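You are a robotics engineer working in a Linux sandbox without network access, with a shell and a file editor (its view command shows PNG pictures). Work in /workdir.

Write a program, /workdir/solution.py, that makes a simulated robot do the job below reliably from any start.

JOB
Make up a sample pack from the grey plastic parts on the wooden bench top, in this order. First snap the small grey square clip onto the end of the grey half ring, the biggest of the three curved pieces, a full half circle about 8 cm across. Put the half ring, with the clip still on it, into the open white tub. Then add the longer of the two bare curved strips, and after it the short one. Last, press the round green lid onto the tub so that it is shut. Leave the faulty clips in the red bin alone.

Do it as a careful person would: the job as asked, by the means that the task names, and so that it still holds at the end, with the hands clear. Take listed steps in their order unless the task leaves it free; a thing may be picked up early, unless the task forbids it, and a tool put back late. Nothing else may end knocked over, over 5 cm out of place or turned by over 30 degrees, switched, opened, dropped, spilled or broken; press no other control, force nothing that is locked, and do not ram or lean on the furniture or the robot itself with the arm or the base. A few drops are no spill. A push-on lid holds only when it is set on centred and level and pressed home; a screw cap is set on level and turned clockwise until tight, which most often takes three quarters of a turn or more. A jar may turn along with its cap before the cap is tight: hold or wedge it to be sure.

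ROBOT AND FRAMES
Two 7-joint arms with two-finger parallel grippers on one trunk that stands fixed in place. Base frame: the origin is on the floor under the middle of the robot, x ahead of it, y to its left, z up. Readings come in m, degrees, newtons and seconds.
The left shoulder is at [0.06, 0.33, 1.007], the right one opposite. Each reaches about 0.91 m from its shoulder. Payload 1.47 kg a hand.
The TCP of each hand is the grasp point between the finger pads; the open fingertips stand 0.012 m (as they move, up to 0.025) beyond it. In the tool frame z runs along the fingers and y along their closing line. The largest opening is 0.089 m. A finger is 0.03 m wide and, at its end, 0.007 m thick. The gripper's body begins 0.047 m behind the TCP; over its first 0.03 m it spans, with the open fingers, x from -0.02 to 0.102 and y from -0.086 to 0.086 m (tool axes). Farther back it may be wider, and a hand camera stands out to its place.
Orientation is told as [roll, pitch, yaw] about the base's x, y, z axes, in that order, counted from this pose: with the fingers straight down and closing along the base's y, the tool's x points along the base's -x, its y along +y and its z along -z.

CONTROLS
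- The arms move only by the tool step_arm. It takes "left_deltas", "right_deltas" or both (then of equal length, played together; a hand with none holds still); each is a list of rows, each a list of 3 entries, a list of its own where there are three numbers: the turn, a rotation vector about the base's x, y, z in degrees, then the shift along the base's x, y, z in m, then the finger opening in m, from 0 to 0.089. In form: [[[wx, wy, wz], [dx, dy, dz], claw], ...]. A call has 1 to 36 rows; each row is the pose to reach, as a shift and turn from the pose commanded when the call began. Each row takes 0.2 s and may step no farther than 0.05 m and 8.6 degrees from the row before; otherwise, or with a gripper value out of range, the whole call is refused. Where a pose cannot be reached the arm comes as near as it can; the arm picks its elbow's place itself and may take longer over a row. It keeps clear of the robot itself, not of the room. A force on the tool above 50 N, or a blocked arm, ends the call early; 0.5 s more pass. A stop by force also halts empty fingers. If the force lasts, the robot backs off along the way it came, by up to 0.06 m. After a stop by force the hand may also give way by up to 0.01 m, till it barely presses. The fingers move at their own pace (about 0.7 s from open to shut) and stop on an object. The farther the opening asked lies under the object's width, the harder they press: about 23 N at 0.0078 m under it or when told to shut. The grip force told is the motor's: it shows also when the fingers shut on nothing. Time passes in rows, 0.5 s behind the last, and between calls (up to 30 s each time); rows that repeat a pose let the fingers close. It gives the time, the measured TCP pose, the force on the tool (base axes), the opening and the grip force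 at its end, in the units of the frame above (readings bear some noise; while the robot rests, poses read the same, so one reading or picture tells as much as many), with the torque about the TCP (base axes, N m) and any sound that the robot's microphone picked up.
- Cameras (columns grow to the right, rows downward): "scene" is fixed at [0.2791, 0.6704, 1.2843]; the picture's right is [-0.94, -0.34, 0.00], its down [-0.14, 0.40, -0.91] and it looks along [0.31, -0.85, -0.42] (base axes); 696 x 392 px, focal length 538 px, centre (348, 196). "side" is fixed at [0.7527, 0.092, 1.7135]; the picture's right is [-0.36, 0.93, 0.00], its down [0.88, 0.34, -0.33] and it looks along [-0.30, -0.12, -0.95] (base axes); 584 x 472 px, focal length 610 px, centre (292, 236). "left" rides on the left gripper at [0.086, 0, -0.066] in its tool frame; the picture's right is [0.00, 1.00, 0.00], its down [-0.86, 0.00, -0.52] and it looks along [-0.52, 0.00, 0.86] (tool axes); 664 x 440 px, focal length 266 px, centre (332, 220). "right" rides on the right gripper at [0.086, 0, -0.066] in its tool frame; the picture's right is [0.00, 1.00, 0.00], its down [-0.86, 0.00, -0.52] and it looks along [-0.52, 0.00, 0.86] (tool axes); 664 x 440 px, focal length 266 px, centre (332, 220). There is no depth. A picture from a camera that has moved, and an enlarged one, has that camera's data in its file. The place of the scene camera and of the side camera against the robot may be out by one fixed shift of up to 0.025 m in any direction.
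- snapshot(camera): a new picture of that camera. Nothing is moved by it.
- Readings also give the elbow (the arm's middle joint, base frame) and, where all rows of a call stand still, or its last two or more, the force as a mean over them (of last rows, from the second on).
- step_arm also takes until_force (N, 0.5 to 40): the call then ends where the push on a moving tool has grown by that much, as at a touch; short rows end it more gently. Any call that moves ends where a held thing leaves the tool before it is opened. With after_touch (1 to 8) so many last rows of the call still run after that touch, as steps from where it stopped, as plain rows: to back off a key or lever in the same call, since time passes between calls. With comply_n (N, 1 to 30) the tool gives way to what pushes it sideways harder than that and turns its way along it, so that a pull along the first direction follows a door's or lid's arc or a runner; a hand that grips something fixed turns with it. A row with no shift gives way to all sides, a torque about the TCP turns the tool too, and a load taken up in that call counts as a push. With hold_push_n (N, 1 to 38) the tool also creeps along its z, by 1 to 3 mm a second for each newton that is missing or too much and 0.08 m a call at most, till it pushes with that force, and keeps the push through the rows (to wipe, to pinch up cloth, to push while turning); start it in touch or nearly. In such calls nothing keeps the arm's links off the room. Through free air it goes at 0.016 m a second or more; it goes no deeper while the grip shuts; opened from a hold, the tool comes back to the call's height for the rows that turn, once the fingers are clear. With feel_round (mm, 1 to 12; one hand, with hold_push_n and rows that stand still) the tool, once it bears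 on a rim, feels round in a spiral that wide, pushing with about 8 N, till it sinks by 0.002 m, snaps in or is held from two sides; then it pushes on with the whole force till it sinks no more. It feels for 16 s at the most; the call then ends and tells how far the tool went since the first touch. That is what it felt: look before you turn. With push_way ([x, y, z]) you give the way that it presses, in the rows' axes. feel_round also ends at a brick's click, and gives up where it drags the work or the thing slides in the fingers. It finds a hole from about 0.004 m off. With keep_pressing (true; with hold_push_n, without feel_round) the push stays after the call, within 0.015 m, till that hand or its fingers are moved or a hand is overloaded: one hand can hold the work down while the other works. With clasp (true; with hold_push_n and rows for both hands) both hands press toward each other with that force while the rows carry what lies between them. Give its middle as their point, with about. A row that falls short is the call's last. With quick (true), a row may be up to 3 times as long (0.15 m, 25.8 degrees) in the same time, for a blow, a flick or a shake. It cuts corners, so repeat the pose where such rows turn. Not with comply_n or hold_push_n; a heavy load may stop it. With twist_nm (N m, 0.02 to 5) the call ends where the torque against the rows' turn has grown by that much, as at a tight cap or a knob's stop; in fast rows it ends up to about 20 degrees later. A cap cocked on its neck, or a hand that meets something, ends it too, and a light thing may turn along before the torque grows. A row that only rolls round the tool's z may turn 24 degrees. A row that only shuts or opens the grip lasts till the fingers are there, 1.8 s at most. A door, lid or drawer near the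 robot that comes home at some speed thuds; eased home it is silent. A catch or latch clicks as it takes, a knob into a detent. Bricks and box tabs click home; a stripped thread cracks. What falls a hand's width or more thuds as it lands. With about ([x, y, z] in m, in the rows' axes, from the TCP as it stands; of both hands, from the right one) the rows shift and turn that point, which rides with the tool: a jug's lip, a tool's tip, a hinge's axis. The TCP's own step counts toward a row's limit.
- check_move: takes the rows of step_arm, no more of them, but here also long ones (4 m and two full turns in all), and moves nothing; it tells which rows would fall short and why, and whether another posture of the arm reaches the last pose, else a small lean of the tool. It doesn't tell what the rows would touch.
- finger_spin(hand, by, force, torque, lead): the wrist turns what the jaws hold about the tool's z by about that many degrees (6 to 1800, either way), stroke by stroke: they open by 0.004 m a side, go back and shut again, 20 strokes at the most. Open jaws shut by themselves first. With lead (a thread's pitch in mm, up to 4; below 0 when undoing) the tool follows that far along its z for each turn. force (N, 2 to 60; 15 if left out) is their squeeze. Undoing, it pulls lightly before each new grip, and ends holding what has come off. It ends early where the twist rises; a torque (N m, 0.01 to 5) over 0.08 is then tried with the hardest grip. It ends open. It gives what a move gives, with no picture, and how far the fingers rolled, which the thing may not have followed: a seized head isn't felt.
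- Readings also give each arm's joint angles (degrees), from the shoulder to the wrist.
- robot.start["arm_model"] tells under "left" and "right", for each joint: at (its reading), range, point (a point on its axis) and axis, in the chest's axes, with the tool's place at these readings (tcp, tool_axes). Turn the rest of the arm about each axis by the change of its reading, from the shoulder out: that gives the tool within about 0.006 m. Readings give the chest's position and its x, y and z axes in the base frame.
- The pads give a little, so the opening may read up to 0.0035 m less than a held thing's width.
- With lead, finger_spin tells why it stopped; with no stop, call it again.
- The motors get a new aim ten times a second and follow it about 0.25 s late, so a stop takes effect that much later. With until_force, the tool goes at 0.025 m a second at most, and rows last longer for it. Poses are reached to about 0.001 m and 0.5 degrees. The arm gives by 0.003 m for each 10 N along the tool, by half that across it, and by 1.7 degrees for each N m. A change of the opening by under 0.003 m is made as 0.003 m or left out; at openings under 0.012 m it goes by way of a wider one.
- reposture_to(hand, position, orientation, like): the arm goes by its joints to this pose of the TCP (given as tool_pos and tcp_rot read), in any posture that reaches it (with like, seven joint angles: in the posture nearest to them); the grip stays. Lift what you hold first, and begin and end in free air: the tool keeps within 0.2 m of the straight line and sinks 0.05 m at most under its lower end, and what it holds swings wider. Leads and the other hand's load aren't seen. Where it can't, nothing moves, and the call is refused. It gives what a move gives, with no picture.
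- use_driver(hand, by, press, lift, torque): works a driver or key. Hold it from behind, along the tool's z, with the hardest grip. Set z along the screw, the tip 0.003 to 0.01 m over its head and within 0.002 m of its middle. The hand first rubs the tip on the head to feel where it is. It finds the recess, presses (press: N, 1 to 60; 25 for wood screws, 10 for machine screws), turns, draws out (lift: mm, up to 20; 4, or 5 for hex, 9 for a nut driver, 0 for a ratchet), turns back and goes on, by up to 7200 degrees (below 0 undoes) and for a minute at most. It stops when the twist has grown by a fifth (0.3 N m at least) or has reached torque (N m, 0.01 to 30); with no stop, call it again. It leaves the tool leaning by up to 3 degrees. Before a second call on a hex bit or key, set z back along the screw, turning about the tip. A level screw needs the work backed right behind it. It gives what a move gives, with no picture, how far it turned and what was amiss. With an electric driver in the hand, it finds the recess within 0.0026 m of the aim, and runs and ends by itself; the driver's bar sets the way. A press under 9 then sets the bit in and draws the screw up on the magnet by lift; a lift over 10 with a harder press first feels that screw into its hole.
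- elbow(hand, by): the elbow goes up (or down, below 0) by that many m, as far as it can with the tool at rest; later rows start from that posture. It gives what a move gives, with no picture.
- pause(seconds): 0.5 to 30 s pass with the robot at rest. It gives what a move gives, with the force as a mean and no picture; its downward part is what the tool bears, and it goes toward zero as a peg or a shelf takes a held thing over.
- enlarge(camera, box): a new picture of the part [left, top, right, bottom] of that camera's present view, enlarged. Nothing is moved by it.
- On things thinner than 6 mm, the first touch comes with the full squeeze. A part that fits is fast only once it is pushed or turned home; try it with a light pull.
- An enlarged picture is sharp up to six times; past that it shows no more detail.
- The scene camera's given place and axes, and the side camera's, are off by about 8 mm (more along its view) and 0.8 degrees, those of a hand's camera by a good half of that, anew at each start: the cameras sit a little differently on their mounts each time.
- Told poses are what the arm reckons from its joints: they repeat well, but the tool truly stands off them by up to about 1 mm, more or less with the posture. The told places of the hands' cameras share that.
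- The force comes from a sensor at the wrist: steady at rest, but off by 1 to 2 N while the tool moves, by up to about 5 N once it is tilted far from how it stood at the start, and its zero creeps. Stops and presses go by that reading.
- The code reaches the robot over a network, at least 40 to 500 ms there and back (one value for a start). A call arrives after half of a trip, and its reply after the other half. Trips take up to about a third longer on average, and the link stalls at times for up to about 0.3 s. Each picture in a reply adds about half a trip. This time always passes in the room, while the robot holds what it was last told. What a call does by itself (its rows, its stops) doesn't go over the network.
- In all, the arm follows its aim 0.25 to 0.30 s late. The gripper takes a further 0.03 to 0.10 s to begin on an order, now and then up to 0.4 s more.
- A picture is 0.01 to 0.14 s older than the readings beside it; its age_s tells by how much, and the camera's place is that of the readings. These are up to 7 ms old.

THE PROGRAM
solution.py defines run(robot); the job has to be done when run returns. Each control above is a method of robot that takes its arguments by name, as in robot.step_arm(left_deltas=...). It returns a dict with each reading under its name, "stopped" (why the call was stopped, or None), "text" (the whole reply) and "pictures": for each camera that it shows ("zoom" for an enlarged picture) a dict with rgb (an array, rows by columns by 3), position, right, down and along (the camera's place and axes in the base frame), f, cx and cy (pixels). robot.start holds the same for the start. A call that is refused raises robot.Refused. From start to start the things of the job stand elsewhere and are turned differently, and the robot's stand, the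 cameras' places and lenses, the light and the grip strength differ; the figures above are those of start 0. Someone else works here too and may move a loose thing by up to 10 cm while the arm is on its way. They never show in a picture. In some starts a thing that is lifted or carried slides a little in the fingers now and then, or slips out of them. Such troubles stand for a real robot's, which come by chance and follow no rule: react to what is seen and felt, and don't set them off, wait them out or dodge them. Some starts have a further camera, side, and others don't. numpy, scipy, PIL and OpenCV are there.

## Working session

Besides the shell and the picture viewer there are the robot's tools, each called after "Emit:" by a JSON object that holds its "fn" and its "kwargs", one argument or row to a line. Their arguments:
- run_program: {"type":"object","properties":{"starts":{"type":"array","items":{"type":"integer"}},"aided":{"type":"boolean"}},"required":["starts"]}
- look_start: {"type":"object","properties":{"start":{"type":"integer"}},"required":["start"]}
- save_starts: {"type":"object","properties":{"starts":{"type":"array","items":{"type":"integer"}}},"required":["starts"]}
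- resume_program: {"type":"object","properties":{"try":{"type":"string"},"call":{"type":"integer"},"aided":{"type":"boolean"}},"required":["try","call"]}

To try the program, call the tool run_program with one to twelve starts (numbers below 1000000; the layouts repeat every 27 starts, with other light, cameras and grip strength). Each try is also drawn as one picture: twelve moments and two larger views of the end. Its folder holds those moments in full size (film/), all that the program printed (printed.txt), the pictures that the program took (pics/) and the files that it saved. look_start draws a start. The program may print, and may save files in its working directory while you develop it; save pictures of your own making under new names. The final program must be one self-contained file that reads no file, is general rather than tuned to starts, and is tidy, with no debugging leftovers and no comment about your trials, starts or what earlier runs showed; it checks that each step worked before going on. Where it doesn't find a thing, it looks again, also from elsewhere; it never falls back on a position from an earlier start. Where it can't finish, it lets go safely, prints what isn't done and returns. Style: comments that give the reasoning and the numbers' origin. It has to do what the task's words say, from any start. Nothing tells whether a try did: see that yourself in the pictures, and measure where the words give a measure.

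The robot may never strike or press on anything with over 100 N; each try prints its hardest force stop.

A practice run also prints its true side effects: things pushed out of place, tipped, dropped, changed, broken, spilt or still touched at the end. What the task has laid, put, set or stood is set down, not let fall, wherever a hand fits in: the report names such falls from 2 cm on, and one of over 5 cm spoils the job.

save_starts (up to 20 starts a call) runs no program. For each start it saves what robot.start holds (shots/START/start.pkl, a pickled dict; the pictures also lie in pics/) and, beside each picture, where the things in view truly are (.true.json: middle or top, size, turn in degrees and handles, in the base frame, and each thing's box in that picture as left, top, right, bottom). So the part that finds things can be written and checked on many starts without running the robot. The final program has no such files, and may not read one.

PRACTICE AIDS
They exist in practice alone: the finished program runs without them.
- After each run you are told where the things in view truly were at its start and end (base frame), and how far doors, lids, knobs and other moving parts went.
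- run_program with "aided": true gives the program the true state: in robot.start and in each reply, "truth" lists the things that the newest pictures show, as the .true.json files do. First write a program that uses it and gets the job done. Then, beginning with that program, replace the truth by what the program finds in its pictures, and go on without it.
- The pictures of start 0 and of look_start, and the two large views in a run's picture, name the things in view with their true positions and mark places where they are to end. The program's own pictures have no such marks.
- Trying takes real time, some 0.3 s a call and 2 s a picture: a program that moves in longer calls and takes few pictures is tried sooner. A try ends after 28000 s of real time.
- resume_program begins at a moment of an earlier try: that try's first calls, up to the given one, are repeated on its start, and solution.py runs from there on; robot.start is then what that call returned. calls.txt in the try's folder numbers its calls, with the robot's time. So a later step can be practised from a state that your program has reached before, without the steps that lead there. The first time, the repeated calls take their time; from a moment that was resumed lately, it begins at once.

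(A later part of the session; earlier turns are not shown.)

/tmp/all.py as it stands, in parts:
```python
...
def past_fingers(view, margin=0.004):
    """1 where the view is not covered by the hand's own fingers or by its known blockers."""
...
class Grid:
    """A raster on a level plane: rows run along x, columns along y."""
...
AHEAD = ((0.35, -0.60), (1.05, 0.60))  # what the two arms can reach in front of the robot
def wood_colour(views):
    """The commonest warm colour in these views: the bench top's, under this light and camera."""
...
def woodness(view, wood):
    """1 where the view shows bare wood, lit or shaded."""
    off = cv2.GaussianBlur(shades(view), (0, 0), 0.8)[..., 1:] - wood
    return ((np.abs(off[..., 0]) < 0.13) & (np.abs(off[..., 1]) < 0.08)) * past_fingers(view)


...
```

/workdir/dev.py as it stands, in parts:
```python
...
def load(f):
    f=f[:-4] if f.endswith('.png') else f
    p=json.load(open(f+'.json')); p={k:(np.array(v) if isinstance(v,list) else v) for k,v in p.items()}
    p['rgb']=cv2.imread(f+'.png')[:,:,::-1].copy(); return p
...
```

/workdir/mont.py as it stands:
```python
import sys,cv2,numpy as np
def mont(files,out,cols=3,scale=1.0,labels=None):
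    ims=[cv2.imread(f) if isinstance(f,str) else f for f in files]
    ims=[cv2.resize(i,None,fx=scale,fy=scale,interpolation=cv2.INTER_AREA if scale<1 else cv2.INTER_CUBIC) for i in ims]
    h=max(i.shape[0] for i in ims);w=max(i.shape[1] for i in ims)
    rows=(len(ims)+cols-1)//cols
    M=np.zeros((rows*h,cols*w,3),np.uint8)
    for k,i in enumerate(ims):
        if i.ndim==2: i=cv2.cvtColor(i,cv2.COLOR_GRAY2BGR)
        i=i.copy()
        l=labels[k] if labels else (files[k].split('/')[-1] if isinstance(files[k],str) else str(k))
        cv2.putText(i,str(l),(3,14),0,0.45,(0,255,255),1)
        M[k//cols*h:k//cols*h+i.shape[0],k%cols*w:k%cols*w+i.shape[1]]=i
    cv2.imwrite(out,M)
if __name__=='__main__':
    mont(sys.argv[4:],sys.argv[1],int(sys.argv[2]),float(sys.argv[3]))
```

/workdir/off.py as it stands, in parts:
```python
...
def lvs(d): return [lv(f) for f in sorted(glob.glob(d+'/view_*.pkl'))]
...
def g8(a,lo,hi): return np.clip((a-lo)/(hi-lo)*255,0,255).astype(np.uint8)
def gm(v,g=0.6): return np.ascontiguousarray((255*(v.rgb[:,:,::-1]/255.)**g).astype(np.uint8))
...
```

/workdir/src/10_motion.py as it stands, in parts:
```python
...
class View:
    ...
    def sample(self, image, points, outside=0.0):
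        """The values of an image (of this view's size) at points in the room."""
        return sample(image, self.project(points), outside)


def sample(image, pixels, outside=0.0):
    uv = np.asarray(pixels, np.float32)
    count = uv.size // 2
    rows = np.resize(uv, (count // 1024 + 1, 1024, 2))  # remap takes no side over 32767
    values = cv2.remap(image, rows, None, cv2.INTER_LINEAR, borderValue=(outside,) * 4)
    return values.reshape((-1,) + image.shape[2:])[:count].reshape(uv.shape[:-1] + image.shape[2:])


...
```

```bash
cd /workdir && cat src/80_job.py src/85_run.py
```

```text
# ---------------------------------------------------------------- the job

class Job(Worker):
    def __init__(self, robot):
        super().__init__(robot)
        self.home = None  # where the tub stood, as long as it is away from there
        self.shut = False

    # ------------------------------------------------------------ the tub

    def tub_margins(self, spots):
        """How well the tub would stand at each spot: in reach of both hands, and in nobody's way."""
        bench = self.bench
        margins = [bench.room(TUB)(spots) - TUB.top - 0.012, bench.at(bench.inland, spots) - TUB.foot - 0.02]
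        margins += [[self.rig.arm[h].spare(pinch(spot + EZ * 0.1, 0.0)) + 0.01 for spot in spots] for h in HANDS]
        for part in (RING, CLIP, LONG, SHORT):
            if part in bench.place:
                poses = RING.twins(bench.place[part]) if part is RING else [bench.place[part]]
                points = np.concatenate([proper_grips(part, pose, self.z)[0](hand_points(OPEN[part]))
                                         for pose in poses])
                points = points[points[:, 2] < self.z + TUB.HIGH + 0.005, :2]
                margins.append(np.linalg.norm(spots[:, None, :2] - points, axis=-1).min(1) - TUB.top - 0.01)
        return np.min(margins, 0)

    def tub_spot(self):
        """A spot for the tub near its own place, where the lid can be put on and it can be slid back."""
        foot, room = self.bench.middle(TUB), self.bench.room(*self.bench.place)
        home = foot if self.home is None else self.home
        spots = self.bench.spots(TUB.top, TUB)
        margins = np.minimum(self.tub_margins(spots), 0.012) - 0.03 * np.linalg.norm(spots - home, axis=1)
        options = []
        for k in np.argsort(-margins)[:25]:
            lid = self.clasp_plan(spots[k])[0] if LID in self.bench.place else 0.0
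            back = self.push_plan(COVERED, spots[k], home, room)[0] if np.linalg.norm(spots[k] - home) > 0.02 else 0.01
            options.append((margins[k] + 0.3 * np.clip(lid - 0.01, -0.03, 0.0)
                            + 0.3 * np.clip(back - 0.01, -0.03, 0.0), spots[k], lid, back))
        log('spot', *best(options))  #DEV
        return best(options)[1]

    def way_round(self, start, end):
        """A point to go by, and how high to lift, to carry the tub low past what stands between."""
        high = cv2.dilate(self.bench.heights(TUB), np.ones((5, 5), np.uint8))
        vias = np.concatenate([[(start + end) / 2.0], self.bench.spots(TUB.top, TUB)])
        lifts, lengths = np.zeros((2, len(vias)))
        for a, b in ((start, vias), (vias, end)):
            length = np.linalg.norm(b - a, axis=1)
            ahead = (b - a) / np.maximum(length, 1e-6)[:, None]
            for share, angle in itertools.product(np.linspace(0.0, 1.0, 30), range(-80, 81, 20)):
                front = a + share * (b - a) + TUB.top * ahead @ turn(EZ, angle)
                lifts = np.maximum(lifts, self.bench.at(high, front))
            lengths += length
        k = np.argmin(lengths + 5.0 * lifts)
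        return vias[k], lifts[k] + 0.015

    def tub_stands_well(self):
        return self.tub_margins(self.bench.middle(TUB)[None])[0] > -0.006

    def move_tub(self):
        """Carries the open tub, by a pinch on its wall, to where both hands can work at it."""
        rig = self.rig
        self.examine(self.nearer(TUB), TUB)
        foot, spot = self.bench.middle(TUB), self.tub_spot()
        if np.linalg.norm(spot - foot) < 0.015:
            return
        room = self.bench.room(TUB)
        grips = [(h, wall_grip(foot, heading(foot - rig.arm[h].shoulder) + swivel, side))
                 for h in self.free() for swivel in (0, -15, 15, -30, 30) for side in (-1, 1)]
        margin, hand, grip = best((min(self.rate(h, pose, OPEN[TUB], room) for pose in (g, g.shifted(spot - foot)))
                                   - 1e-4 * n, h, g) for n, (h, g) in enumerate(grips))
        if margin < -0.008:
            raise Trouble("the tub is out of reach")
        via, lift = self.way_round(foot, spot)
        log('carry', hand, margin, via, lift)  #DEV
        self.park(OTHER[hand])
        self.take(hand, TUB, grip)
        if self.home is None:
            self.home = foot
        for point in (foot, via, spot):
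            if not rig.go(hand, grip.shifted(point - foot + EZ * lift), step=0.02):
                raise Trouble("the tub met something on its way")
        self.set_down(hand, grip.shifted(spot - foot))

    # ------------------------------------------------------------ snapping the clip on

    def measure_in_hand(self, hand):
        """Finds how the ring or the clip sits in the fingers, where it may have slid."""
        part, grip = self.held[hand]
        tool = self.rig.pose(hand)
        if part is RING:
            view, until = self.rig.zoom(hand, (tool * grip)([0.005, 0.0, 0.0]), 4.0), 0.004
            # It can slide along its curve, up or down, and turn about the closing line.
            pose = best_of([view], RING, view.tool * grip, (0, 0, 7, 0, 12, 10), (1, 1, 0.5, 1, 3, 0.7),
                           Pose(RING.centre, RING_GRIP.R), until)
            pose, share = fit([view], RING, pose, [1, 1, 1, 1, 3, 2], until)
        else:
            view = self.rig.zoom(hand, (tool * grip)(CLIP.middle), 5.0)
            # Along the line of sight only its size tells, so coarse steps will do that way.
            eye = (view.tool * grip).inv()(view.camera.p) - CLIP.middle
            pivot = Pose(CLIP.middle, turn(EY, np.degrees(np.arctan2(eye[0], eye[2]))))
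            pose = best_of([view], CLIP, view.tool * grip, (7, 0.6, 6, 0, 12, 0), (0.25, 0.3, 2, 1, 4, 1), pivot)
            pose, share = fit([view], CLIP, pose, [3, 1, 3, 0.7, 5, 0.7])
        log('in hand', part.name, share, ps(grip.inv() * view.tool.inv() * pose))  #DEV
        if share < 0.6:
            raise Trouble(f"the {part.name} does not sit well in the fingers")
        self.held[hand] = (part, view.tool.inv() * pose)
        return pose

    def junction(self, ring_hand):
        """Where to hold the ring so that the hands meet in a V, with bare wood behind the tail."""
        hands = (ring_hand, OTHER[ring_hand])
        mounts = (self.held[hands[0]][1].inv(), MATE * self.held[hands[1]][1].inv())
        room, options = self.bench.room(), []
        for x, y, swivel in itertools.product(np.arange(0.52, 0.72, 0.03), np.arange(-0.12, 0.13, 0.03),
                                              range(-40, 41, 10)):
            across = level(90.0 * SIDE[ring_hand] + swivel)
            inward, up = unit(across - EZ), unit(across + EZ) * -np.sign(mounts[0].R[2, 2])
            ring = Pose([x, y, self.z + 0.085], np.column_stack([np.cross(inward, up), inward, up]))
            # Well in from the edge, so that a part that slips lands on the bench.
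            margins = [room(ring(RING.posts)).min() - 0.02, 0.15 * self.bench.at(self.bench.inland, ring.p[None])[0]]
            for hand, mount in zip(hands, mounts):
                tool = ring * mount
                ray = ring.p - (tool * self.rig.mount[hand]).p
                behind = ring.p + np.linspace(0.0, -0.085 / ray[2], 8)[:, None] * ray
                margins += [self.rig.arm[hand].ease(tool), room(tool(hand_points(RELEASE)[::3])).min() - 0.02,
                            max(min(room(behind).min(), self.bench.at(self.bench.inland, behind[-1:])[0]), 0.002)]
            options.append((min(*margins, 0.018) - 2e-5 * abs(swivel) - 0.01 * abs(y), ring))
        margin, ring = best(options)
        log('junction', margin, ps(ring))  #DEV
        if margin < -0.01:
            raise Trouble("the hands have no room to meet")
        return ring

    def sight_tail(self, ring_hand):
        """The clip's pose at the tail's tip, as the clip's own camera sees the tail from two places.

        Measured so, the two arms' errors against each other drop out.
        """
        hand, views = OTHER[ring_hand], []
        ring = self.measure_in_hand(ring_hand)
        self.fly(hand, ring * MATE * Pose([-0.06, 0.0, 0.0]) * self.held[hand][1].inv())
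        self.measure_in_hand(hand)
        for gap in (0.06, 0.008):
            self.rig.go(hand, ring * MATE * Pose([-gap, 0.0, 0.0]) * self.held[hand][1].inv(), step=0.02)
            views.append(self.rig.zoom(hand, ring([0.008, 0.0, 0.0])))
        seen = best_of(views, RING, ring, (4, 4, 4, 0, 0, 0), (0.33,) * 6, until=-0.002)
        seen, share = fit(views, RING, seen, [3, 3, 3, 0.5, 3, 0.5], -0.002)
        log('tail', share, ps(ring.inv() * seen))  #DEV
        if share < 0.6:
            raise Trouble("the half ring's end is not to be seen")
        return seen * MATE

    def push_on(self, ring_hand, aim):
        """Slides the clip over the tail and presses it home; true if it snapped and holds."""
        rig, hand = self.rig, OTHER[ring_hand]
        mount, way, up = self.held[hand][1].inv(), aim.R[:, 0], aim.R[:, 2]
        rig.settle(hand, aim * Pose([-0.003, 0.0, 0.0]) * mount)
        rig.rest()
        rig.heard_snap()
        idle, ring_at = rig.force(hand), rig.pose(ring_hand).p

        def depth():
            log('  at', ((aim.inv() * rig.pose(hand) * mount.inv()).p * 1e3 - aim.R.T @ (rig.pose(ring_hand).p - ring_at) * 1e3).round(1), ((rig.force(hand) - idle) @ aim.R).round(1))  #DEV
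            return ((rig.pose(hand) * mount.inv()).p - aim.p - rig.pose(ring_hand).p + ring_at) @ way

        def relax():
            for _ in range(3):
                load = rig.force(hand) - idle
                if np.linalg.norm(load) < 1.2:
                    break
                rig.shift(hand, load * 0.0007, step=0.002, hold=3)  # the two arms give 0.8 mm a newton

        def holds():
            """The weakest fit takes 5 N to pull off, so 2 N try it without harm."""
            home = depth()
            for _ in range(8):
                rig.shift(hand, -0.0012 * way, hold=3)
                if depth() < home - 0.004:
                    break
                if (rig.force(hand) - idle) @ way > 2.0:
                    rig.shift(hand, 0.0012 * way)
                    return True
            return False

        # The mouth is 0.5 mm wider than the tail, less than the arms' play. If the tail butts
        # against it, the clip rubs to and fro under the 3 N that are left, till the tail drops in.
        for across, lift in ((0.0, 0.0), (0.002, 0.0), (-0.002, 0.0), (0.003, 0.001), (-0.003, 0.001)):
            rig.go(hand, aim * Pose([0.003, across, lift]) * mount, step=0.0007, hold=2)
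            if depth() > 0.0015:
                break
        else:
            return False
        if across:
            rig.go(hand, aim * Pose([0.003, 0.0, 0.0]) * mount, step=0.001)
        # The clip's floor begins 3.5 mm in, with an edge that stops the tail unless it runs along
        # the slotted plate.
        rig.shift(hand, -0.003 * up, step=0.001)
        rig.shift(hand, 0.008 * way, step=0.001, until_force=6.0)
        if depth() < 0.006:
            return False
        rig.shift(hand, 0.002 * up, step=0.001)
        snapped = False
        for push in (8, 11, 14, 17, 20, 24, 28, 33, 38):
            rig.call("step_arm", **{hand + "_deltas": [[[0, 0, 0], [0, 0, 0], 0.0]] * 8},
                     hold_push_n=push, push_way=way.tolist())
            snapped = rig.heard_snap()
            if snapped or depth() > 0.017:  # deeper than the clip is long: something slides
                break
        relax()
        return snapped and holds()

    def snap_clip(self):
        rig = self.rig
        ring_hand = "left" if self.bench.middle(RING)[1] > self.bench.middle(CLIP)[1] else "right"
        hand = OTHER[ring_hand]
        if min(np.linalg.norm(self.bench.middle(TUB) - self.bench.middle(part)) for part in (RING, CLIP)) < 0.15:
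            if not self.tub_stands_well():
                self.move_tub()
        # While both hands are still free, either can bring the ring to where its own hand reaches.
        if self.best_grip(RING, [ring_hand])[0] < 0.0:
            self.line_up(RING, [ring_hand])
        self.fetch(CLIP, [hand])
        self.fetch(RING, [ring_hand])
        self.fly(ring_hand, self.junction(ring_hand) * self.held[ring_hand][1].inv())
        # The mouth is open on the side away from the slotted plate, so the aim leans that way.
        for offset in (0.0008, 0.0, 0.0015):
            aim = self.sight_tail(ring_hand) * Pose([0.0, 0.0, offset])
            if self.push_on(ring_hand, aim):
                self.loose.remove(CLIP)
                del self.held[hand]
                rig.grip(hand, OPEN[CLIP])
                rig.shift(hand, 0.05 * aim.R[:, 2], step=0.01)
                return
            rig.shift(hand, -0.025 * aim.R[:, 0], step=0.005)
            rig.shift(hand, -0.05 * aim.R[:, 0])
        raise Trouble("the clip did not snap on")

    # ------------------------------------------------------------ packing

    def over_tub(self, hand, deep):
        """The easiest of the poses round the tub's axis that are like deep."""
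        foot, now, room = self.bench.middle(TUB), self.rig.pose(hand), self.bench.room(TUB)
        poses = [Pose(foot, turn(EZ, yaw)) * deep for yaw in range(0, 360, 10)]
        return best((self.rate(hand, pose, RELEASE, room) - 2e-5 * np.linalg.norm(rotvec(pose.R @ now.R.T)), pose)
                    for pose in poses)

    def pack(self, part):
        rig = self.rig
        if not self.tub_stands_well():
            self.move_tub()
        hand = next((h for h in self.held if self.held[h][0] is part), None) or self.fetch(part, HANDS)
        deep = deepest(self.held[hand][1](RING_AND_CLIP if part is RING else part.posts))
        for _ in range(4):
            margin, goal = self.over_tub(hand, deep)
            log('deep', ps(deep), margin)  #DEV
            if margin < -0.005:
                self.move_tub()
                continue
            was = self.bench.middle(TUB)
            self.examine(hand, TUB, goal)
            goal = goal.shifted(self.bench.middle(TUB) - was)
            if np.linalg.norm(self.bench.middle(TUB) - was) < 0.02:
                break
        else:
            raise Trouble("the tub is out of reach")
        rig.travel(hand, self.above(hand, goal))
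        # No deeper than planned: opening there, the fingers' links would wedge in the tub's mouth.
        rig.go(hand, goal, until_force=3.0)
        log('short by', rig.pose(hand).p - goal.p)  #DEV
        if rig.pose(hand).p[2] > goal.p[2] + 0.016:
            raise Trouble(f"the {part.name} did not go down into the tub")
        grip = self.held.pop(hand)[1]
        rig.grip(hand, RELEASE)
        self.rise(hand)
        rig.grip(hand, 0.0)
        if rig.opening(hand) > 0.001:
            self.held[hand] = (part, grip)
            raise Trouble(f"the {part.name} did not leave the fingers")
        self.loose.remove(part)

    # ------------------------------------------------------------ the lid

    def clasp_plan(self, tub, lid=None):
        """The best two-handed hold to bring the lid onto a tub: its margin, and each hand's pose and side."""
        lid = self.bench.middle(LID) if lid is None else lid
        room, options = self.bench.room(*self.bench.place), []
        for axis in range(70, 141, 10):
            sides = []
            for hand in HANDS:
                out = SIDE[hand] * level(axis)
                low = clasp(lid, out, 1.0).shifted(0.012 * out)(hand_points(0.0))
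                low = low[low[:, 2] < self.z + TUB.HIGH + 0.005, :2]
                past_tub = np.linalg.norm(low - tub[:2], axis=1).min() - TUB.top - 0.004
                sides.append(best((min(past_tub, self.rate(hand, pose.shifted(0.012 * out), 0.0, room),
                                       self.ease(hand, pose.shifted(tub - lid + EZ * TUB.HIGH))), pose, out)
                                  for pose in (clasp(lid, out, flip) for flip in (1.0, -1.0))))
            options.append((min(side[0] for side in sides) - 1e-4 * abs(axis - 100),
                            {hand: side[1:] for hand, side in zip(HANDS, sides)}))
        return best(options)

    def look_together(self, *blockers):
        """Both hands' views, each with the other hand and these things marked as in the way."""
        views = [self.rig.look(hand) for hand in HANDS]
        for view, other in zip(views, views[::-1]):
            view.blockers = hand_hulls(other.tool, other.opening, 0.008) + list(blockers)
        return views

    def locate(self, thing, views):
        """Looks for a thing round where it was; tells how far it has moved."""
        was = self.bench.middle(thing)
        found = self.bench.find([thing], views, (was - 0.15, was + 0.15))
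        if not found:
            raise Trouble(f"the {thing.name} is no longer where it was")
        self.bench.place.update(found)
        return (self.bench.middle(thing) - was) * (1, 1, 0)

    def reach_round_lid(self):
        """Ends with the two hands down on the bench, 12 mm to either side of the lid."""
        rig = self.rig
        for _ in range(4):
            margin, plan = self.clasp_plan(self.bench.middle(TUB))
            log('clasp', margin, [(ps(p), o) for p, o in plan.values()])  #DEV
            if margin < -0.003:
                lid, tub = self.bench.middle(LID), self.bench.middle(TUB)
                spots = self.bench.spots(LID.top + 0.015, LID)[::2]
                spots = spots[np.argsort(np.linalg.norm(spots - lid, axis=1) + np.linalg.norm(spots - tub, axis=1))]
                self.slide(LID, best((min(self.clasp_plan(tub, spot)[0], 0.012), spot) for spot in spots[:30])[1])
                continue
            rig.claw = dict.fromkeys(HANDS, 0.0)
            hover = {h: self.above(h, pose.shifted(0.012 * out)) for h, (pose, out) in plan.items()}
            # Each hand turns to its pose well outside, where its camera cannot swing into the other.
            for hand in sorted(HANDS, key=lambda h: -np.linalg.norm(rig.pose(h).p - hover[OTHER[h]].p))[::-1]:
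                self.fly(hand, hover[hand].shifted(0.12 * SIDE[hand] * EY))
            rig.move(hover)
            moved = self.locate(LID, self.look_together())
            if np.linalg.norm(moved) < 0.01:
                goals = {h: pose.shifted(0.012 * out + moved) for h, (pose, out) in plan.items()}
                rig.move({h: goal.shifted(EZ * 0.005) for h, goal in goals.items()}, until_force=5.0)
                rig.move(goals, step=0.002, until_force=3.0)
                if not all(rig.pose(h).near(goals[h], 0.004, 3.0) for h in HANDS):
                    raise Trouble("the hands did not get down beside the lid")
                return {h: out for h, (pose, out) in plan.items()}
        raise Trouble("the two hands cannot get at the lid")

    def carry_lid(self, d, step=0.01, hold=0):
        """Both hands press on the lid with 6 N, ample for its few grams, and shift it by d."""
        self.rig.move({h: self.rig.pose(h).shifted(d) for h in HANDS}, step=step, hold=hold, clasp=True, hold_push_n=6)

    def tips(self):
        return np.array([self.rig.pose(h)(TIP * EZ) for h in HANDS])

    def lid_in_hands(self):
        """Where the clasped lid is, and the two views with it marked as in the way."""
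        views, tips = self.look_together(), self.tips()
        pose = best_of(views, LID, Pose(tips.mean(0) - 0.002 * EZ), (8, 8, 4, 0, 0, 0), (1,) * 6)
        pose, share = fit(views, LID, pose, [3, 3, 2, 2, 2, 0.01])
        log('lid in hands', share, np.linalg.norm(tips[0] - tips[1]), ps(pose.shifted(-np.mean(tips, 0))))  #DEV
        if share < 0.4 or np.linalg.norm(tips[0] - tips[1]) < 2.0 * LID.top:
            raise Trouble("the lid is not between the hands")
        rim = circle(LID.top + 0.001, 24)
        for view in views:
            view.blockers.append(pose(np.concatenate([rim, rim + EZ * LID.HIGH])))
        return pose, views

    def lower_lid(self):
        """Carries the clasped lid over the tub and down onto it, if the tub still stands there."""
        self.carry_lid(EZ * (TUB.HIGH + 0.015))
        lid, _ = self.lid_in_hands()
        self.carry_lid((self.bench.middle(TUB) - lid.p) * (1, 1, 0))
        lid, views = self.lid_in_hands()
        # Only a part of its foot and rim shows under the lid: enough to correct its place by.
        tub = best_of(views, TUB, self.bench.place[TUB], (8, 8, 0, 0, 0, 0), (1,) * 6)
        tub, share = fit(views, TUB, tub, [3, 3, 0.1, 0.01, 0.01, 0.01])
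        log('lid off', share, (tub.p - lid.p) * 1e3, (tub.p - self.bench.middle(TUB)) * 1e3)  #DEV
        if share < 0.55:
            raise Trouble("the tub is no longer where it was")
        self.carry_lid(tub.p + EZ * (TUB.HIGH + 0.006) - lid.p, step=0.003)
        self.carry_lid(EZ * (COVERED.LOW + 0.001 - TUB.HIGH - 0.006), step=0.002)
        self.loose, self.bench.place = [COVERED], {COVERED: tub}

    def put_lid_on(self):
        sides = self.reach_round_lid()
        self.carry_lid(np.zeros(3), hold=12)
        start = self.tips().mean(0)
        try:
            self.lower_lid()
        except Trouble:
            if np.linalg.norm(np.subtract(*self.tips())) > 2.0 * LID.top:
                self.carry_lid((start - self.tips().mean(0)) * (1, 1, 0))
                self.carry_lid(start - self.tips().mean(0))
            raise
        finally:
            self.rig.move({h: self.rig.pose(h).shifted(0.015 * sides[h]) for h in HANDS}, step=0.005)
            self.rise(*HANDS)

    def press_lid(self):
        """Presses on the lid's middle with shut fingers, harder and harder, till it snaps."""
        rig, hand = self.rig, self.nearer(COVERED)
        rig.claw[hand] = 0.0

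        def press():
            poses = [pinch(self.bench.middle(COVERED) + EZ * COVERED.HIGH, yaw) for yaw in range(0, 360, 15)]
            return best((min(self.ease(hand, p), 0.02) - 2e-5 * np.linalg.norm(rotvec(p.R @ rig.pose(hand).R.T)), p)
                        for p in poses)[1]

        self.examine(hand, COVERED, press().shifted(EZ * 0.05))
        home = press()
        self.fly(hand, home.shifted(EZ * 0.012))
        rig.heard_snap()
        rig.go(hand, home.shifted(-EZ * 0.005), step=0.001, until_force=3.0)
        log('press', rig.pose(hand).p - home.p, rig.force(hand))  #DEV
        for push in (15.0, 25.0, 38.0):
            rig.call("step_arm", **{hand + "_deltas": [[[0, 0, 0], [0, 0, 0], 0.0]] * 8}, hold_push_n=push)
            log('press', rig.pose(hand).p - home.p, rig.force(hand))  #DEV
            if rig.heard_snap():
                break
        else:
            raise Trouble("the lid did not snap shut")
        self.shut = True
        self.rise(hand)

    # ------------------------------------------------------------ the whole

    def carry_on(self):
        """Looks over the bench and does, in their order, the steps that are left."""
        self.survey()
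        if CLIP in self.loose:
            self.snap_clip()
        for part in (RING, LONG, SHORT):
            if part in self.loose:
                self.pack(part)
        if LID in self.loose:
            if not self.tub_stands_well():
                self.move_tub()
            self.put_lid_on()
        if not self.shut:
            self.press_lid()
        if self.home is not None:
            self.slide(COVERED, self.home)
            self.home = None

    def undone(self):
        steps = [(CLIP in self.loose, "the clip is not on the half ring"),
                 *[(part in self.loose, f"the {part.name} is not in the tub") for part in (RING, LONG, SHORT)],
                 (not self.shut, "the lid is not pressed on"), (self.home is not None, "the tub is not back in its place")]
        return [text for left, text in steps if left]


def run(robot):
    job = Job(robot)
    troubles = (Trouble, robot.Refused)
    for _ in range(6):
        try:
            job.carry_on()
            break
        except troubles as trouble:
            print("Starting afresh:", trouble)
            log('TROUBLE', trouble)  #DEV
        for _ in range(3):
            try:
                job.let_go()
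                break
            except troubles as trouble:
                print("While letting go:", trouble)
                log('TROUBLE2', trouble)  #DEV
    for hand in HANDS:
        job.park(hand)
    print("Not done: " + "; ".join(job.undone()) if job.undone() else "The sample pack is made up and shut.")
```

```bash
cd /workdir && cat src/90_dev.py; cat off.py show.py lg.sh ed.py
```

```text
import pickle  #DEV
DBG = dict(n=0, v=0, views=[])


def log(*a):
    print('[%d]' % DBG['n'], *[np.round(x, 4) if isinstance(x, (np.ndarray, float)) else x for x in a], file=open('log.txt', 'a'))


def debug_call(rig, control, arguments, reply):
    DBG['n'] += 1
    if control in ('snapshot', 'enlarge', 'pause') and not reply['text'].count('heard'):
        return
    hs = [h for h in HANDS if h + '_deltas' in arguments or arguments.get('hand') == h] or HANDS
    extra = [l for l in reply['text'].split('\n') if not l.startswith(('left_', 'right_', 'chest', 't:', 'stopped')) and 'joints allow' not in l]
    n = rig.now
    opts = {k: (np.round(v, 3).tolist() if not isinstance(v, (str, bool)) else v) for k, v in arguments.items() if not k.endswith('deltas') and k not in ('like', 'hand', 'position', 'orientation')}
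    print('   #%d t%.0f %s' % (DBG['n'], n['t'], control[:5]), opts or '', ' | '.join('%s %s %s F%s op%.4f/%.0f q%s' % (h[0], n[h + '_tool_pos'], n[h + '_tcp_rot'], n[h + '_wrist_force'], n[h + '_opening'], n[h + '_grasp_force'], [int(q) for q in n[h + '_joint angles']]) for h in hs), ('STOP ' + reply['stopped'][:110]) if reply.get('stopped') else '', extra or '', file=open('log.txt', 'a'))


def debug_view(view):
    view.n = DBG['n']
    d = dict(view.__dict__)
    for k, v in list(d.items()):
        if isinstance(v, Pose):
            d[k] = ('pose', v.p, v.R)
    d['rgb'] = cv2.imencode('.png', view.rgb)[1]
    pickle.dump(d, open('view_%03d.pkl' % DBG['n'], 'wb'))


def debug_resume(robot, start):
    st = pickle.load(open('/workdir/shots/%d/start.pkl' % start, 'rb'))
    class Rb:
        start = st
        def __getattr__(s, k): return getattr(robot, k)
    rig = Rig(Rb()); rig.still = False; rig.rest()
    return rig


def debug_map(name, image):
    DBG[name] = image


def ps(P):
    return '%s %s' % ((P.p * 1e3).round(1).tolist(), rotvec(P.R).round(1).tolist())


def _pack(reply):
    r = dict(reply)
    r['pictures'] = {k: dict(p, rgb=cv2.imencode('.png', np.asarray(p['rgb']))[1]) for k, p in reply.get('pictures', {}).items()}
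    return r


def _unpack(r):
    r = dict(r)
    r['pictures'] = {k: dict(p, rgb=cv2.imdecode(p['rgb'], 1)) for k, p in r['pictures'].items()}
    return r


class Tape:
    """records replies; replays those of an earlier try for the first n calls"""
    class Out(BaseException): pass

    def __init__(self, robot, folder=None, n=0):
        self.robot, self.old = robot, []
        self.Refused = robot.Refused if robot else type('Refused', (Exception,), {})
        if folder:
            with open(folder + '/tape.pkl', 'rb') as f:
                try:
                    while len(self.old) <= n: self.old.append(pickle.load(f))
                except EOFError: pass
        self.out = open('tape.pkl', 'wb')
        self.start = _unpack(self.old.pop(0)[1]) if folder else robot.start
        pickle.dump(('start', _pack(self.start)), self.out)

    def __getattr__(self, control):
        def call(**k):
            if self.old:
                c, r = self.old.pop(0)
                assert c == control, (c, control, DBG['n'])
                r = r if isinstance(r, str) else _unpack(r)
            elif self.robot is None: raise Tape.Out()
            else:
                try: r = getattr(self.robot, control)(**k)
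                except self.Refused as e: r = str(e)
            pickle.dump((control, r if isinstance(r, str) else _pack(r)), self.out); self.out.flush()
            if isinstance(r, str):
                DBG['n'] += 1; log('REFUSED', control, r); raise self.Refused(r)
            return r
        return call
import glob,pickle,sys,time
src=''.join(open(f).read() for f in sorted(glob.glob('/workdir/src/*.py')))
exec(compile(src,'all','exec'))
open('/tmp/all.py','w').write(src)
from mont import mont
def lv(f):
    d=pickle.load(open(f,'rb')); v=View.__new__(View)
    for k,x in d.items():
        if isinstance(x,tuple) and x and x[0]=='pose': x=Pose(x[1],x[2])
        setattr(v,k,x)
    v.rgb=cv2.imdecode(v.rgb,1); return v
def lvs(d): return [lv(f) for f in sorted(glob.glob(d+'/view_*.pkl'))]
np.set_printoptions(suppress=True,linewidth=200)
def g8(a,lo,hi): return np.clip((a-lo)/(hi-lo)*255,0,255).astype(np.uint8)
def gm(v,g=0.6): return np.ascontiguousarray((255*(v.rgb[:,:,::-1]/255.)**g).astype(np.uint8))
def draw(v,items,k=1,im=None):
    im=cv2.resize(gm(v),None,fx=k,fy=k,interpolation=cv2.INTER_CUBIC) if im is None else im
    for part,pose,until in items:
        for p in v.project(pose(seen_edges(v,part,pose,until)[0])):
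            if abs(p).max()<5000: cv2.circle(im,tuple(np.int32(((p+0.5)*k-0.5)*16)),int(12*k),(0,0,255),-1,cv2.LINE_AA,4)
    return im
from off import *
d=sorted(glob.glob('runs/%s*'%sys.argv[1]))[0]
V=lvs(d); a=sys.argv[2:]
if a and ':' in a[0]: V=V[slice(*[int(x) if x else None for x in a[0].split(':')])]
elif a: V=[v for v in V if str(v.n) in a[0].split(',')]
cols=int(a[1]) if len(a)>1 else 4
mont([gm(v,0.7) for v in V],'v/a.png',cols,min(1,2.4/cols),[v.n for v in V])
#!/bin/bash
# lg.sh RUN [all]  : the notes of a try
for d in /workdir/runs/$1*; do echo "== $d"; if [ -n "$2" ]; then cat $d/log.txt; else grep -v '^   #' $d/log.txt | grep -v '\] find' ; grep -h -o "^   #[0-9]* \|heard[^']*" $d/log.txt | grep -B1 heard | tr '\n' ' '; echo; fi; cat $d/printed.txt; done
def sub(f,a,b):
    import glob
    f=glob.glob('/workdir/src/%s*'%f)[0]
    s=open(f).read(); assert s.count(a)==1,(f,a,s.count(a)); open(f,'w').write(s.replace(a,b))
```

```bash
cd /workdir && cat > t9.py <<'E'
from off import *
import glob
def scores(views, wood):
    grid = Grid(*AHEAD, 0.005)
    layers = [(woodness(v, wood[v.hand]), past_fingers(v)) for v in views]
    heights, sc, n = np.arange(0.60, 1.0, 0.003), [], []
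    for z in heights:
        points = grid.points(z)
        (a, seen_a), (b, seen_b) = [[v.sample(m, points) for m in pair] for v, pair in zip(views, layers)]
        both = (seen_a > 0.99) & (seen_b > 0.99)
        a, b = [m - cv2.GaussianBlur(m, (0, 0), 4.0) for m in (a, b)]
        sc.append(np.sum(a * b * both) / (np.sqrt(np.sum(a * a * both) * np.sum(b * b * both)) + 1e-6)); n.append(both.sum())
    return heights,np.array(sc),n
for d in ['runs/023_start0','runs/023_start1','runs/023_start6']:
    V=lvs(d)[:2]
    wood={v.hand: wood_colour([v]) for v in V}
    h,s,n=scores(V,wood)
    print(d,wood); print([(round(a,3),round(float(b),2),int(c)) for a,b,c in list(zip(h,s,n))[::6]])
    if d.endswith('0'): mont([gm(v) for v in V]+[cv2.cvtColor(g8(woodness(v,wood[v.hand]),0,1),cv2.COLOR_GRAY2BGR) for v in V],'v/a.png',2,1,[0,1,2,3])
E
python3 t9.py; ls shots | wc -l; ls runs
```

```text
runs/023_start0 {'left': array([0.49, 0.03]), 'right': array([0.41, 0.03])}
[(np.float64(0.6), -0.01, 24213), (np.float64(0.618), -0.01, 23299), (np.float64(0.636), -0.02, 22331), (np.float64(0.654), -0.01, 21302), (np.float64(0.672), -0.03, 20261), (np.float64(0.69), -0.0, 19199), (np.float64(0.708), 0.0, 18114), (np.float64(0.726), -0.01, 17048), (np.float64(0.744), -0.01, 15972), (np.float64(0.762), 0.01, 14895), (np.float64(0.78), -0.01, 13824), (np.float64(0.798), -0.01, 12753), (np.float64(0.816), 0.02, 11700), (np.float64(0.834), 0.05, 10644), (np.float64(0.852), 0.05, 9602), (np.float64(0.87), 0.01, 8571), (np.float64(0.888), 0.03, 7511), (np.float64(0.906), 0.05, 6413), (np.float64(0.924), 0.05, 5390), (np.float64(0.942), 0.1, 4342), (np.float64(0.96), 0.17, 3182), (np.float64(0.978), -0.01, 2167), (np.float64(0.996), 0.0, 1564)]
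runs/023_start1 {'left': array([0.41, 0.01]), 'right': array([0.39, 0.03])}
[(np.float64(0.6), 0.13, 24145), (np.float64(0.618), 0.18, 23236), (np.float64(0.636), 0.15, 22247), (np.float64(0.654), 0.18, 21220), (np.float64(0.672), 0.16, 20192), (np.float64(0.69), 0.18, 19130), (np.float64(0.708), 0.14, 18063), (np.float64(0.726), 0.17, 16995), (np.float64(0.744), 0.14, 15924), (np.float64(0.762), 0.15, 14851), (np.float64(0.78), 0.12, 13786), (np.float64(0.798), 0.19, 12727), (np.float64(0.816), 0.34, 11672), (np.float64(0.834), 0.38, 10627), (np.float64(0.852), 0.25, 9596), (np.float64(0.87), 0.25, 8560), (np.float64(0.888), 0.28, 7520), (np.float64(0.906), 0.24, 6430), (np.float64(0.924), 0.25, 5404), (np.float64(0.942), 0.27, 4368), (np.float64(0.96), 0.28, 3200), (np.float64(0.978), 0.28, 2200), (np.float64(0.996), 0.24, 1593)]
runs/023_start6 {'left': array([0.35, 0.01]), 'right': array([0.37, 0.01])}
[(np.float64(0.6), 0.19, 24138), (np.float64(0.618), 0.17, 23220), (np.float64(0.636), 0.19, 22295), (np.float64(0.654), 0.16, 21346), (np.float64(0.672), 0.15, 20321), (np.float64(0.69), 0.11, 19267), (np.float64(0.708), 0.13, 18198), (np.float64(0.726), 0.13, 17123), (np.float64(0.744), 0.14, 16054), (np.float64(0.762), 0.14, 14985), (np.float64(0.78), 0.13, 13911), (np.float64(0.798), 0.14, 12848), (np.float64(0.816), 0.17, 11782), (np.float64(0.834), 0.31, 10734), (np.float64(0.852), 0.27, 9685), (np.float64(0.87), 0.25, 8650), (np.float64(0.888), 0.22, 7609), (np.float64(0.906), 0.28, 6493), (np.float64(0.924), 0.24, 5432), (np.float64(0.942), 0.26, 4405), (np.float64(0.96), 0.27, 3255), (np.float64(0.978), 0.24, 2212), (np.float64(0.996), 0.22, 1579)]
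27
003_start1
004_start1
005_start1
006_start1
007_start1
008_start1
009_start1
009_start10
010_start1
011_start1
012_start1
012_start28
013_start1
014_start1
015_start1
016_start0
016_start17
016_start2
016_start24
016_start6
016_start9
017_start1
018_start1
019_start1
020_start2
021_start1
022_start1
022_start2
023_start0
023_start1
023_start6
```

View /workdir/v/a.png

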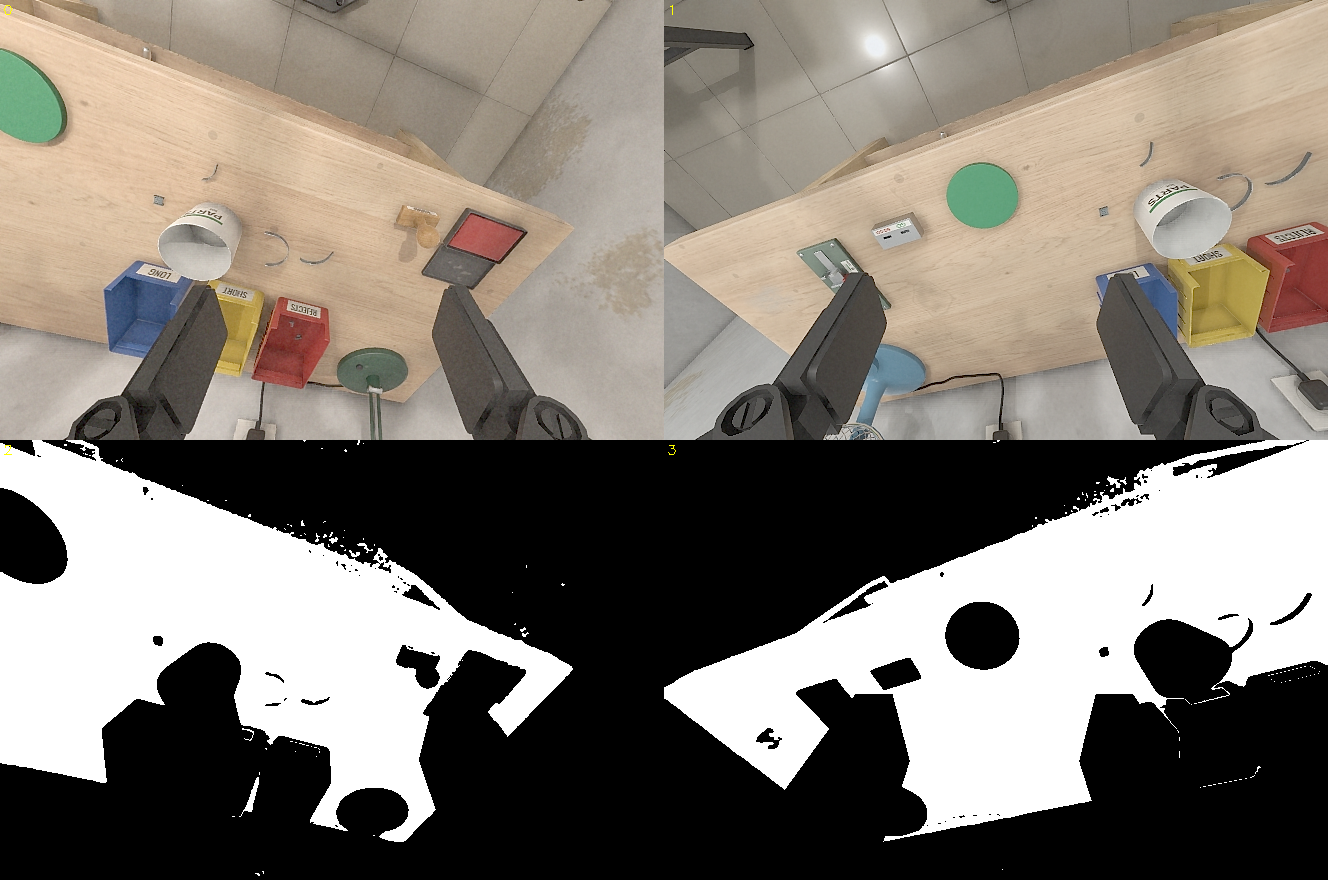

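```bash
cd /workdir && grep -n -A40 '\] clasp' runs/023_start6/log.txt | cut -c1-260 | tail -50; python3 -c "
import json;d=json.load(open('shots/1/pics/000_right.true.json')) if 0 else None
import glob;f=glob.glob('shots/1/**/*.true.json',recursive=True);print(f);print(open(f[0]).read()[:1800])"
```

```text
187:[194] clasp 0.0002 [('[490.7, -178.7, 846.2] [153.1, 71.4, 7.5]', array([-0.76604444,  0.64278761,  0.        ])), ('[590.7, -262.6, 846.2] [-153.1, -71.4, 7.5]', array([ 0.76604444, -0.64278761, -0.        ]))]
188-   #195 t323 step_  r [0.6001, -0.3898, 0.942] [-12.3, 0.0, -130.0] F[0.5, 0.6, 0.9] op0.0000/23 q[-29, 25, 25, 88, -3, 78, -54]  
189-   #196 t327 step_  l [0.4509, 0.1853, 0.9909] [0.1, 0.0, 178.4] F[-0.1, 0.1, -0.3] op0.0000/22 q[34, -11, -13, 124, -2, 66, 21]  
190-   #197 t329 step_  l [0.4807, -0.0516, 0.9419] [12.1, 0.0, -129.8] F[-0.4, 0.5, -0.7] op0.0000/23 q[43, 11, -1, 110, 0, 45, 92]  
191-   #198 t331 step_  l [0.482, -0.1708, 0.9424] [12.1, 0.1, -129.8] F[-0.5, 0.2, 0.0] op0.0000/23 q[52, 28, -2, 85, -1, 53, 101] | r [0.6, -0.2697, 0.9429] [-11.9, 0.2, -129.8] F[1.0, 0.4, 0.6] op0.0000/22 q[-20, 24, 28, 91, -2, 75, -42]  
192-[201] find lid 0.9383 [539.9, -220.7, 819.6] [0.0, -0.0, 0.0]
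193-   #202 t337 step_ {'until_force': 5.0} l [0.4808, -0.1715, 0.8514] [12.0, 0.0, -130.3] F[-0.3, 0.2, 0.0] op0.0000/23 q[52, 34, -2, 92, -1, 41, 101] | r [0.5994, -0.2699, 0.8508] [-12.2, -0.1, -129.8] F[0.8, 0.2, 0.6] op0.0000/23 q[-18, 30, 26, 98, -4, 63,
194-   #203 t338 step_ {'until_force': 3.0} l [0.4809, -0.1712, 0.8461] [12.0, 0.1, -129.8] F[0.1, 0.3, -0.2] op0.0000/24 q[52, 34, -2, 92, -1, 40, 101] | r [0.5994, -0.2707, 0.8459] [-11.8, -0.1, -130.1] F[0.9, -0.1, 0.8] op0.0000/23 q[-18, 30, 26, 99, -5, 62
195-   #204 t341 step_ {'clasp': True, 'hold_push_n': 6} l [0.4902, -0.1798, 0.8462] [11.8, 0.0, -129.8] F[-4.5, 3.8, 1.5] op0.0000/23 q[52, 37, -2, 88, -1, 42, 101] | r [0.5899, -0.2636, 0.8476] [-11.4, 0.0, -130.4] F[5.4, -3.1, 0.8] op0.0000/23 q[-18, 28, 26
196-   #205 t344 step_ {'clasp': True, 'hold_push_n': 6} l [0.49, -0.1804, 0.934] [11.6, 0.0, -129.9] F[-5.0, 3.7, -0.7] op0.0000/23 q[52, 31, -2, 81, 0, 54, 100] | r [0.5889, -0.2644, 0.9375] [-11.4, 0.0, -130.3] F[5.4, -3.2, 1.1] op0.0000/22 q[-19, 21, 27, 9
197-[208] lid in hands 0.9099 0.1198 [0.0, -0.5, -2.2] [-1.2, -2.4, -0.0]
198-   #209 t348 step_ {'clasp': True, 'hold_push_n': 6} l [0.468, -0.0479, 0.9327] [11.3, 0.1, -130.0] F[-6.9, 5.0, -0.9] op0.0000/23 q[46, 10, -4, 113, 0, 45, 92] | r [0.5662, -0.1319, 0.9374] [-11.2, 0.0, -130.6] F[7.6, -5.1, 1.2] op0.0000/23 q[-8, 22, 31, 
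199-[212] lid in hands 0.9189 0.1195 [-0.3, -0.2, -2.6] [-1.8, -2.4, 0.0]
200-[212] lid off 0.6329 [  7.5434  -2.0515 -88.1222] [ 8.1788e+00 -1.7296e+00  4.9000e-03]
201-   #213 t351 step_ {'clasp': True, 'hold_push_n': 6} l [0.4748, -0.049, 0.9279] [11.6, 0.1, -129.8] F[-4.5, 3.0, -0.5] op0.0000/22 q[46, 11, -4, 112, 0, 44, 92] | r [0.5737, -0.1334, 0.9301] [-11.5, 0.0, -130.4] F[4.9, -2.8, 0.9] op0.0000/22 q[-8, 24, 30, 
202-   #214 t353 step_ {'clasp': True, 'hold_push_n': 6} l [0.4754, -0.0495, 0.9181] [11.7, 0.1, -129.9] F[-5.6, 3.9, 1.8] op0.0000/23 q[46, 12, -4, 113, 0, 42, 92] | r [0.5742, -0.1328, 0.9219] [-11.5, 0.2, -130.4] F[4.9, -3.2, 4.2] op0.0000/23 q[-8, 25, 30, 
203-   #215 t354 step_  l [0.4655, -0.0412, 0.9186] [12.1, 0.0, -129.8] F[-0.5, 0.0, -0.1] op0.0000/23 q[46, 10, -4, 116, 0, 41, 92] | r [0.5826, -0.1401, 0.9184] [-11.9, -0.1, -130.1] F[0.9, 0.5, 1.4] op0.0000/22 q[-8, 26, 30, 92, -3, 69, -29]  
204-   #216 t355 step_  l [0.4652, -0.0408, 0.9423] [12.1, 0.0, -129.8] F[-0.5, 0.1, -0.4] op0.0000/23 q[46, 8, -4, 114, 0, 44, 92] | r [0.5825, -0.1396, 0.9426] [-11.8, 0.0, -130.1] F[0.2, 0.0, 0.2] op0.0000/23 q[-8, 25, 30, 90, -2, 73, -29]  
205-   #217 t358 step_  l [0.4423, 0.189, 0.9909] [-2.1, 12.2, 131.4] F[-0.5, 0.4, -0.6] op0.0000/22 q[42, -23, -21, 137, -5, 52, -24]  
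206-   #218 t360 step_  l [0.4203, 0.4209, 1.0398] [-0.1, -0.3, 90.2] F[-0.6, 0.4, -0.5] op0.0000/23 q[39, -30, -42, 124, -20, 79, -84]  
207-   #219 t362 step_  r [0.5244, -0.0918, 0.9738] [0.1, 0.1, -135.0] F[0.5, 0.3, 0.5] op0.0000/23 q[-2, 11, 31, 104, -6, 66, -13]  
208-[221] find covered tub 0.9325 [529.9, -98.0, 819.8] [-0.0, -0.0, 0.0]
209-   #222 t364 step_  r [0.5307, -0.0982, 0.9409] [-0.1, -0.1, -135.0] F[0.3, 0.2, 0.3] op0.0000/23 q[-2, 13, 31, 106, -7, 62, -13]  
210-   #223 t365 step_ {'until_force': 5.0} r [0.5292, -0.0983, 0.9346] [-0.1, -0.1, -135.0] F[0.9, 0.0, 0.6] op0.0000/22 q[-2, 13, 30, 107, -7, 61, -13]  
211-   #224 t367 step_ {'until_force': 3.0} r [0.5303, -0.0978, 0.9286] [0.0, -0.1, -135.0] F[0.7, 0.2, 1.5] op0.0000/22 q[-2, 14, 30, 107, -8, 60, -12] STOP stopped in row 10 (right hand): the force on the tool changed by as much as was asked; the commanded p
212-[224] press [0.0004 0.0002 0.0051] [0.7 0.2 1.5]
213-   #225 t369 step_ {'hold_push_n': 15.0} r [0.5326, -0.0964, 0.9272] [0.3, 0.9, -135.0] F[-1.6, -0.5, 15.1] op0.0000/22 q[-2, 14, 30, 108, -8, 58, -12]  
214-[225] press [0.0027 0.0016 0.0037] [-1.6 -0.5 15.1]
215-   #226 t372 step_ {'hold_push_n': 25.0} r [0.5343, -0.0953, 0.926] [0.8, 1.5, -134.9] F[-2.4, -1.8, 25.5] op0.0000/22 q[-1, 14, 30, 108, -8, 57, -12]  
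216-[226] press [0.0044 0.0027 0.0025] [-2.4 -1.8 25.5]
217-   #227 t374 step_ {'hold_push_n': 38.0} r [0.5359, -0.0946, 0.9256] [1.2, 2.0, -134.9] F[-3.3, -2.5, 38.1] op0.0000/22 q[-1, 14, 30, 109, -9, 56, -12]  
218-[227] press [0.006  0.0034 0.0021] [-3.3 -2.5 38.1]
219-[227] TROUBLE the lid did not snap shut
220-   #228 t374 step_  r [0.5345, -0.0955, 0.9261] [0.7, 1.5, -134.9] F[3.8, 2.3, 15.1] op0.0000/22 q[-1, 14, 30, 109, -8, 57, -12]  
221-   #229 t376 step_  r [0.5298, -0.0979, 0.9294] [0.2, -0.1, -134.9] F[0.8, 0.7, 0.7] op0.0887/0 q[-1, 14, 30, 107, -8, 60, -12]  
222-   #230 t379 step_  r [0.4209, -0.4191, 1.0396] [0.2, 0.2, -90.3] F[0.5, 0.7, 0.7] op0.0887/0 q[-17, -21, 2, 125, 1, 75, -104]  
223-   #231 t381 step_  l [0.4496, 0.1694, 1.1267] [0.0, 0.1, 19.9] F[-0.6, 0.2, -0.5] op0.0887/0 q[67, -13, -38, 101, -8, 89, -130]  
224-   #232 t383 repos  l [0.4505, 0.1699, 1.1272] [-0.2, -0.2, 20.0] F[-0.8, 0.3, -0.4] op0.0887/0 q[25, -10, -2, 101, 0, 88, -137]  
225-   #233 t386 step_  r [0.4495, -0.1713, 1.1275] [-0.2, -0.1, -19.8] F[0.9, 0.5, 0.2] op0.0887/0 q[3, -10, 16, 101, 2, 88, -140]  
226-   #237 t390 step_  l [0.5997, 0.1997, 0.9896] [0.6, 0.3, 14.9] F[-0.3, 0.4, -0.2] op0.0887/0 q[19, 16, -6, 92, 1, 71, -152] | r [0.6002, -0.1996, 0.9903] [0.1, -0.1, -15.2] F[0.5, 0.5, 0.4] op0.0887/0 q[1, 16, 14, 93, -4, 71, -148]  
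227-   #241 t394 step_  l [0.6006, 0.1504, 0.9694] [-0.4, -0.2, 89.9] F[-0.5, 0.0, -0.7] op0.0887/0 q[28, 19, -11, 92, 3, 68, -74] | r [0.5997, -0.1498, 0.9685] [-0.2, 0.3, -89.8] F[0.7, 0.8, 0.7] op0.0887/0 q[11, 19, 7, 91, -2, 69, -70]  
['shots/1/pics/000_side.true.json', 'shots/1/pics/000_scene.true.json', 'shots/1/pics/000_right.true.json', 'shots/1/pics/000_left.true.json']
{"time_s": 0.0, "things": [{"name": "half ring", "centre": [0.662, 0.145, 0.824], "size": [0.007, 0.068, 0.047], "yaw": -103.0, "tilt": 90, "foot_top_z": [0.82, 0.827], "box": [308, 350, 342, 385]}, {"name": "packing tub", "centre": [0.842, -0.281, 0.858], "size": [0.1, 0.098, 0.075], "yaw": -58.0, "tilt": 0, "foot_top_z": [0.82, 0.895], "box": [100, 189, 161, 246]}, {"name": "long curved strip", "centre": [0.647, 0.215, 0.824], "size": [0.007, 0.039, 0.047], "yaw": -168.0, "tilt": 90, "foot_top_z": [0.82, 0.827], "box": [338, 394, 368, 411]}, {"name": "short curved strip", "centre": [0.556, 0.021, 0.824], "size": [0.007, 0.014, 0.033], "yaw": -154.0, "tilt": 90, "foot_top_z": [0.82, 0.827]}, {"name": "tub lid", "centre": [0.54, -0.22, 0.824], "size": [0.11, 0.11, 0.009], "yaw": 180.0, "tilt": 0, "foot_top_z": [0.82, 0.829], "box": [259, 152, 314, 205]}, {"name": "rubber stamp", "centre": [0.518, 0.34, 0.859], "size": [0.062, 0.032, 0.078], "yaw": -85.0, "tilt": 0, "foot_top_z": [0.82, 0.898], "handles": [[0.518, 0.34, 0.881]], "box": [433, 408, 469, 447]}, {"name": "gauge block", "centre": [0.548, -0.37, 0.83], "size": [0.07, 0.04, 0.02], "yaw": -90.0, "tilt": 0, "foot_top_z": [0.82, 0.84], "box": [231, 99, 264, 140]}, {"name": "grey clip", "centre": [0.63, -0.047, 0.822], "size": [0.014, 0.004, 0.014], "yaw": 180.0, "tilt": 90, "foot_top_z": [0.82, 0.824], "box": [285, 269, 295, 278]}]}
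```

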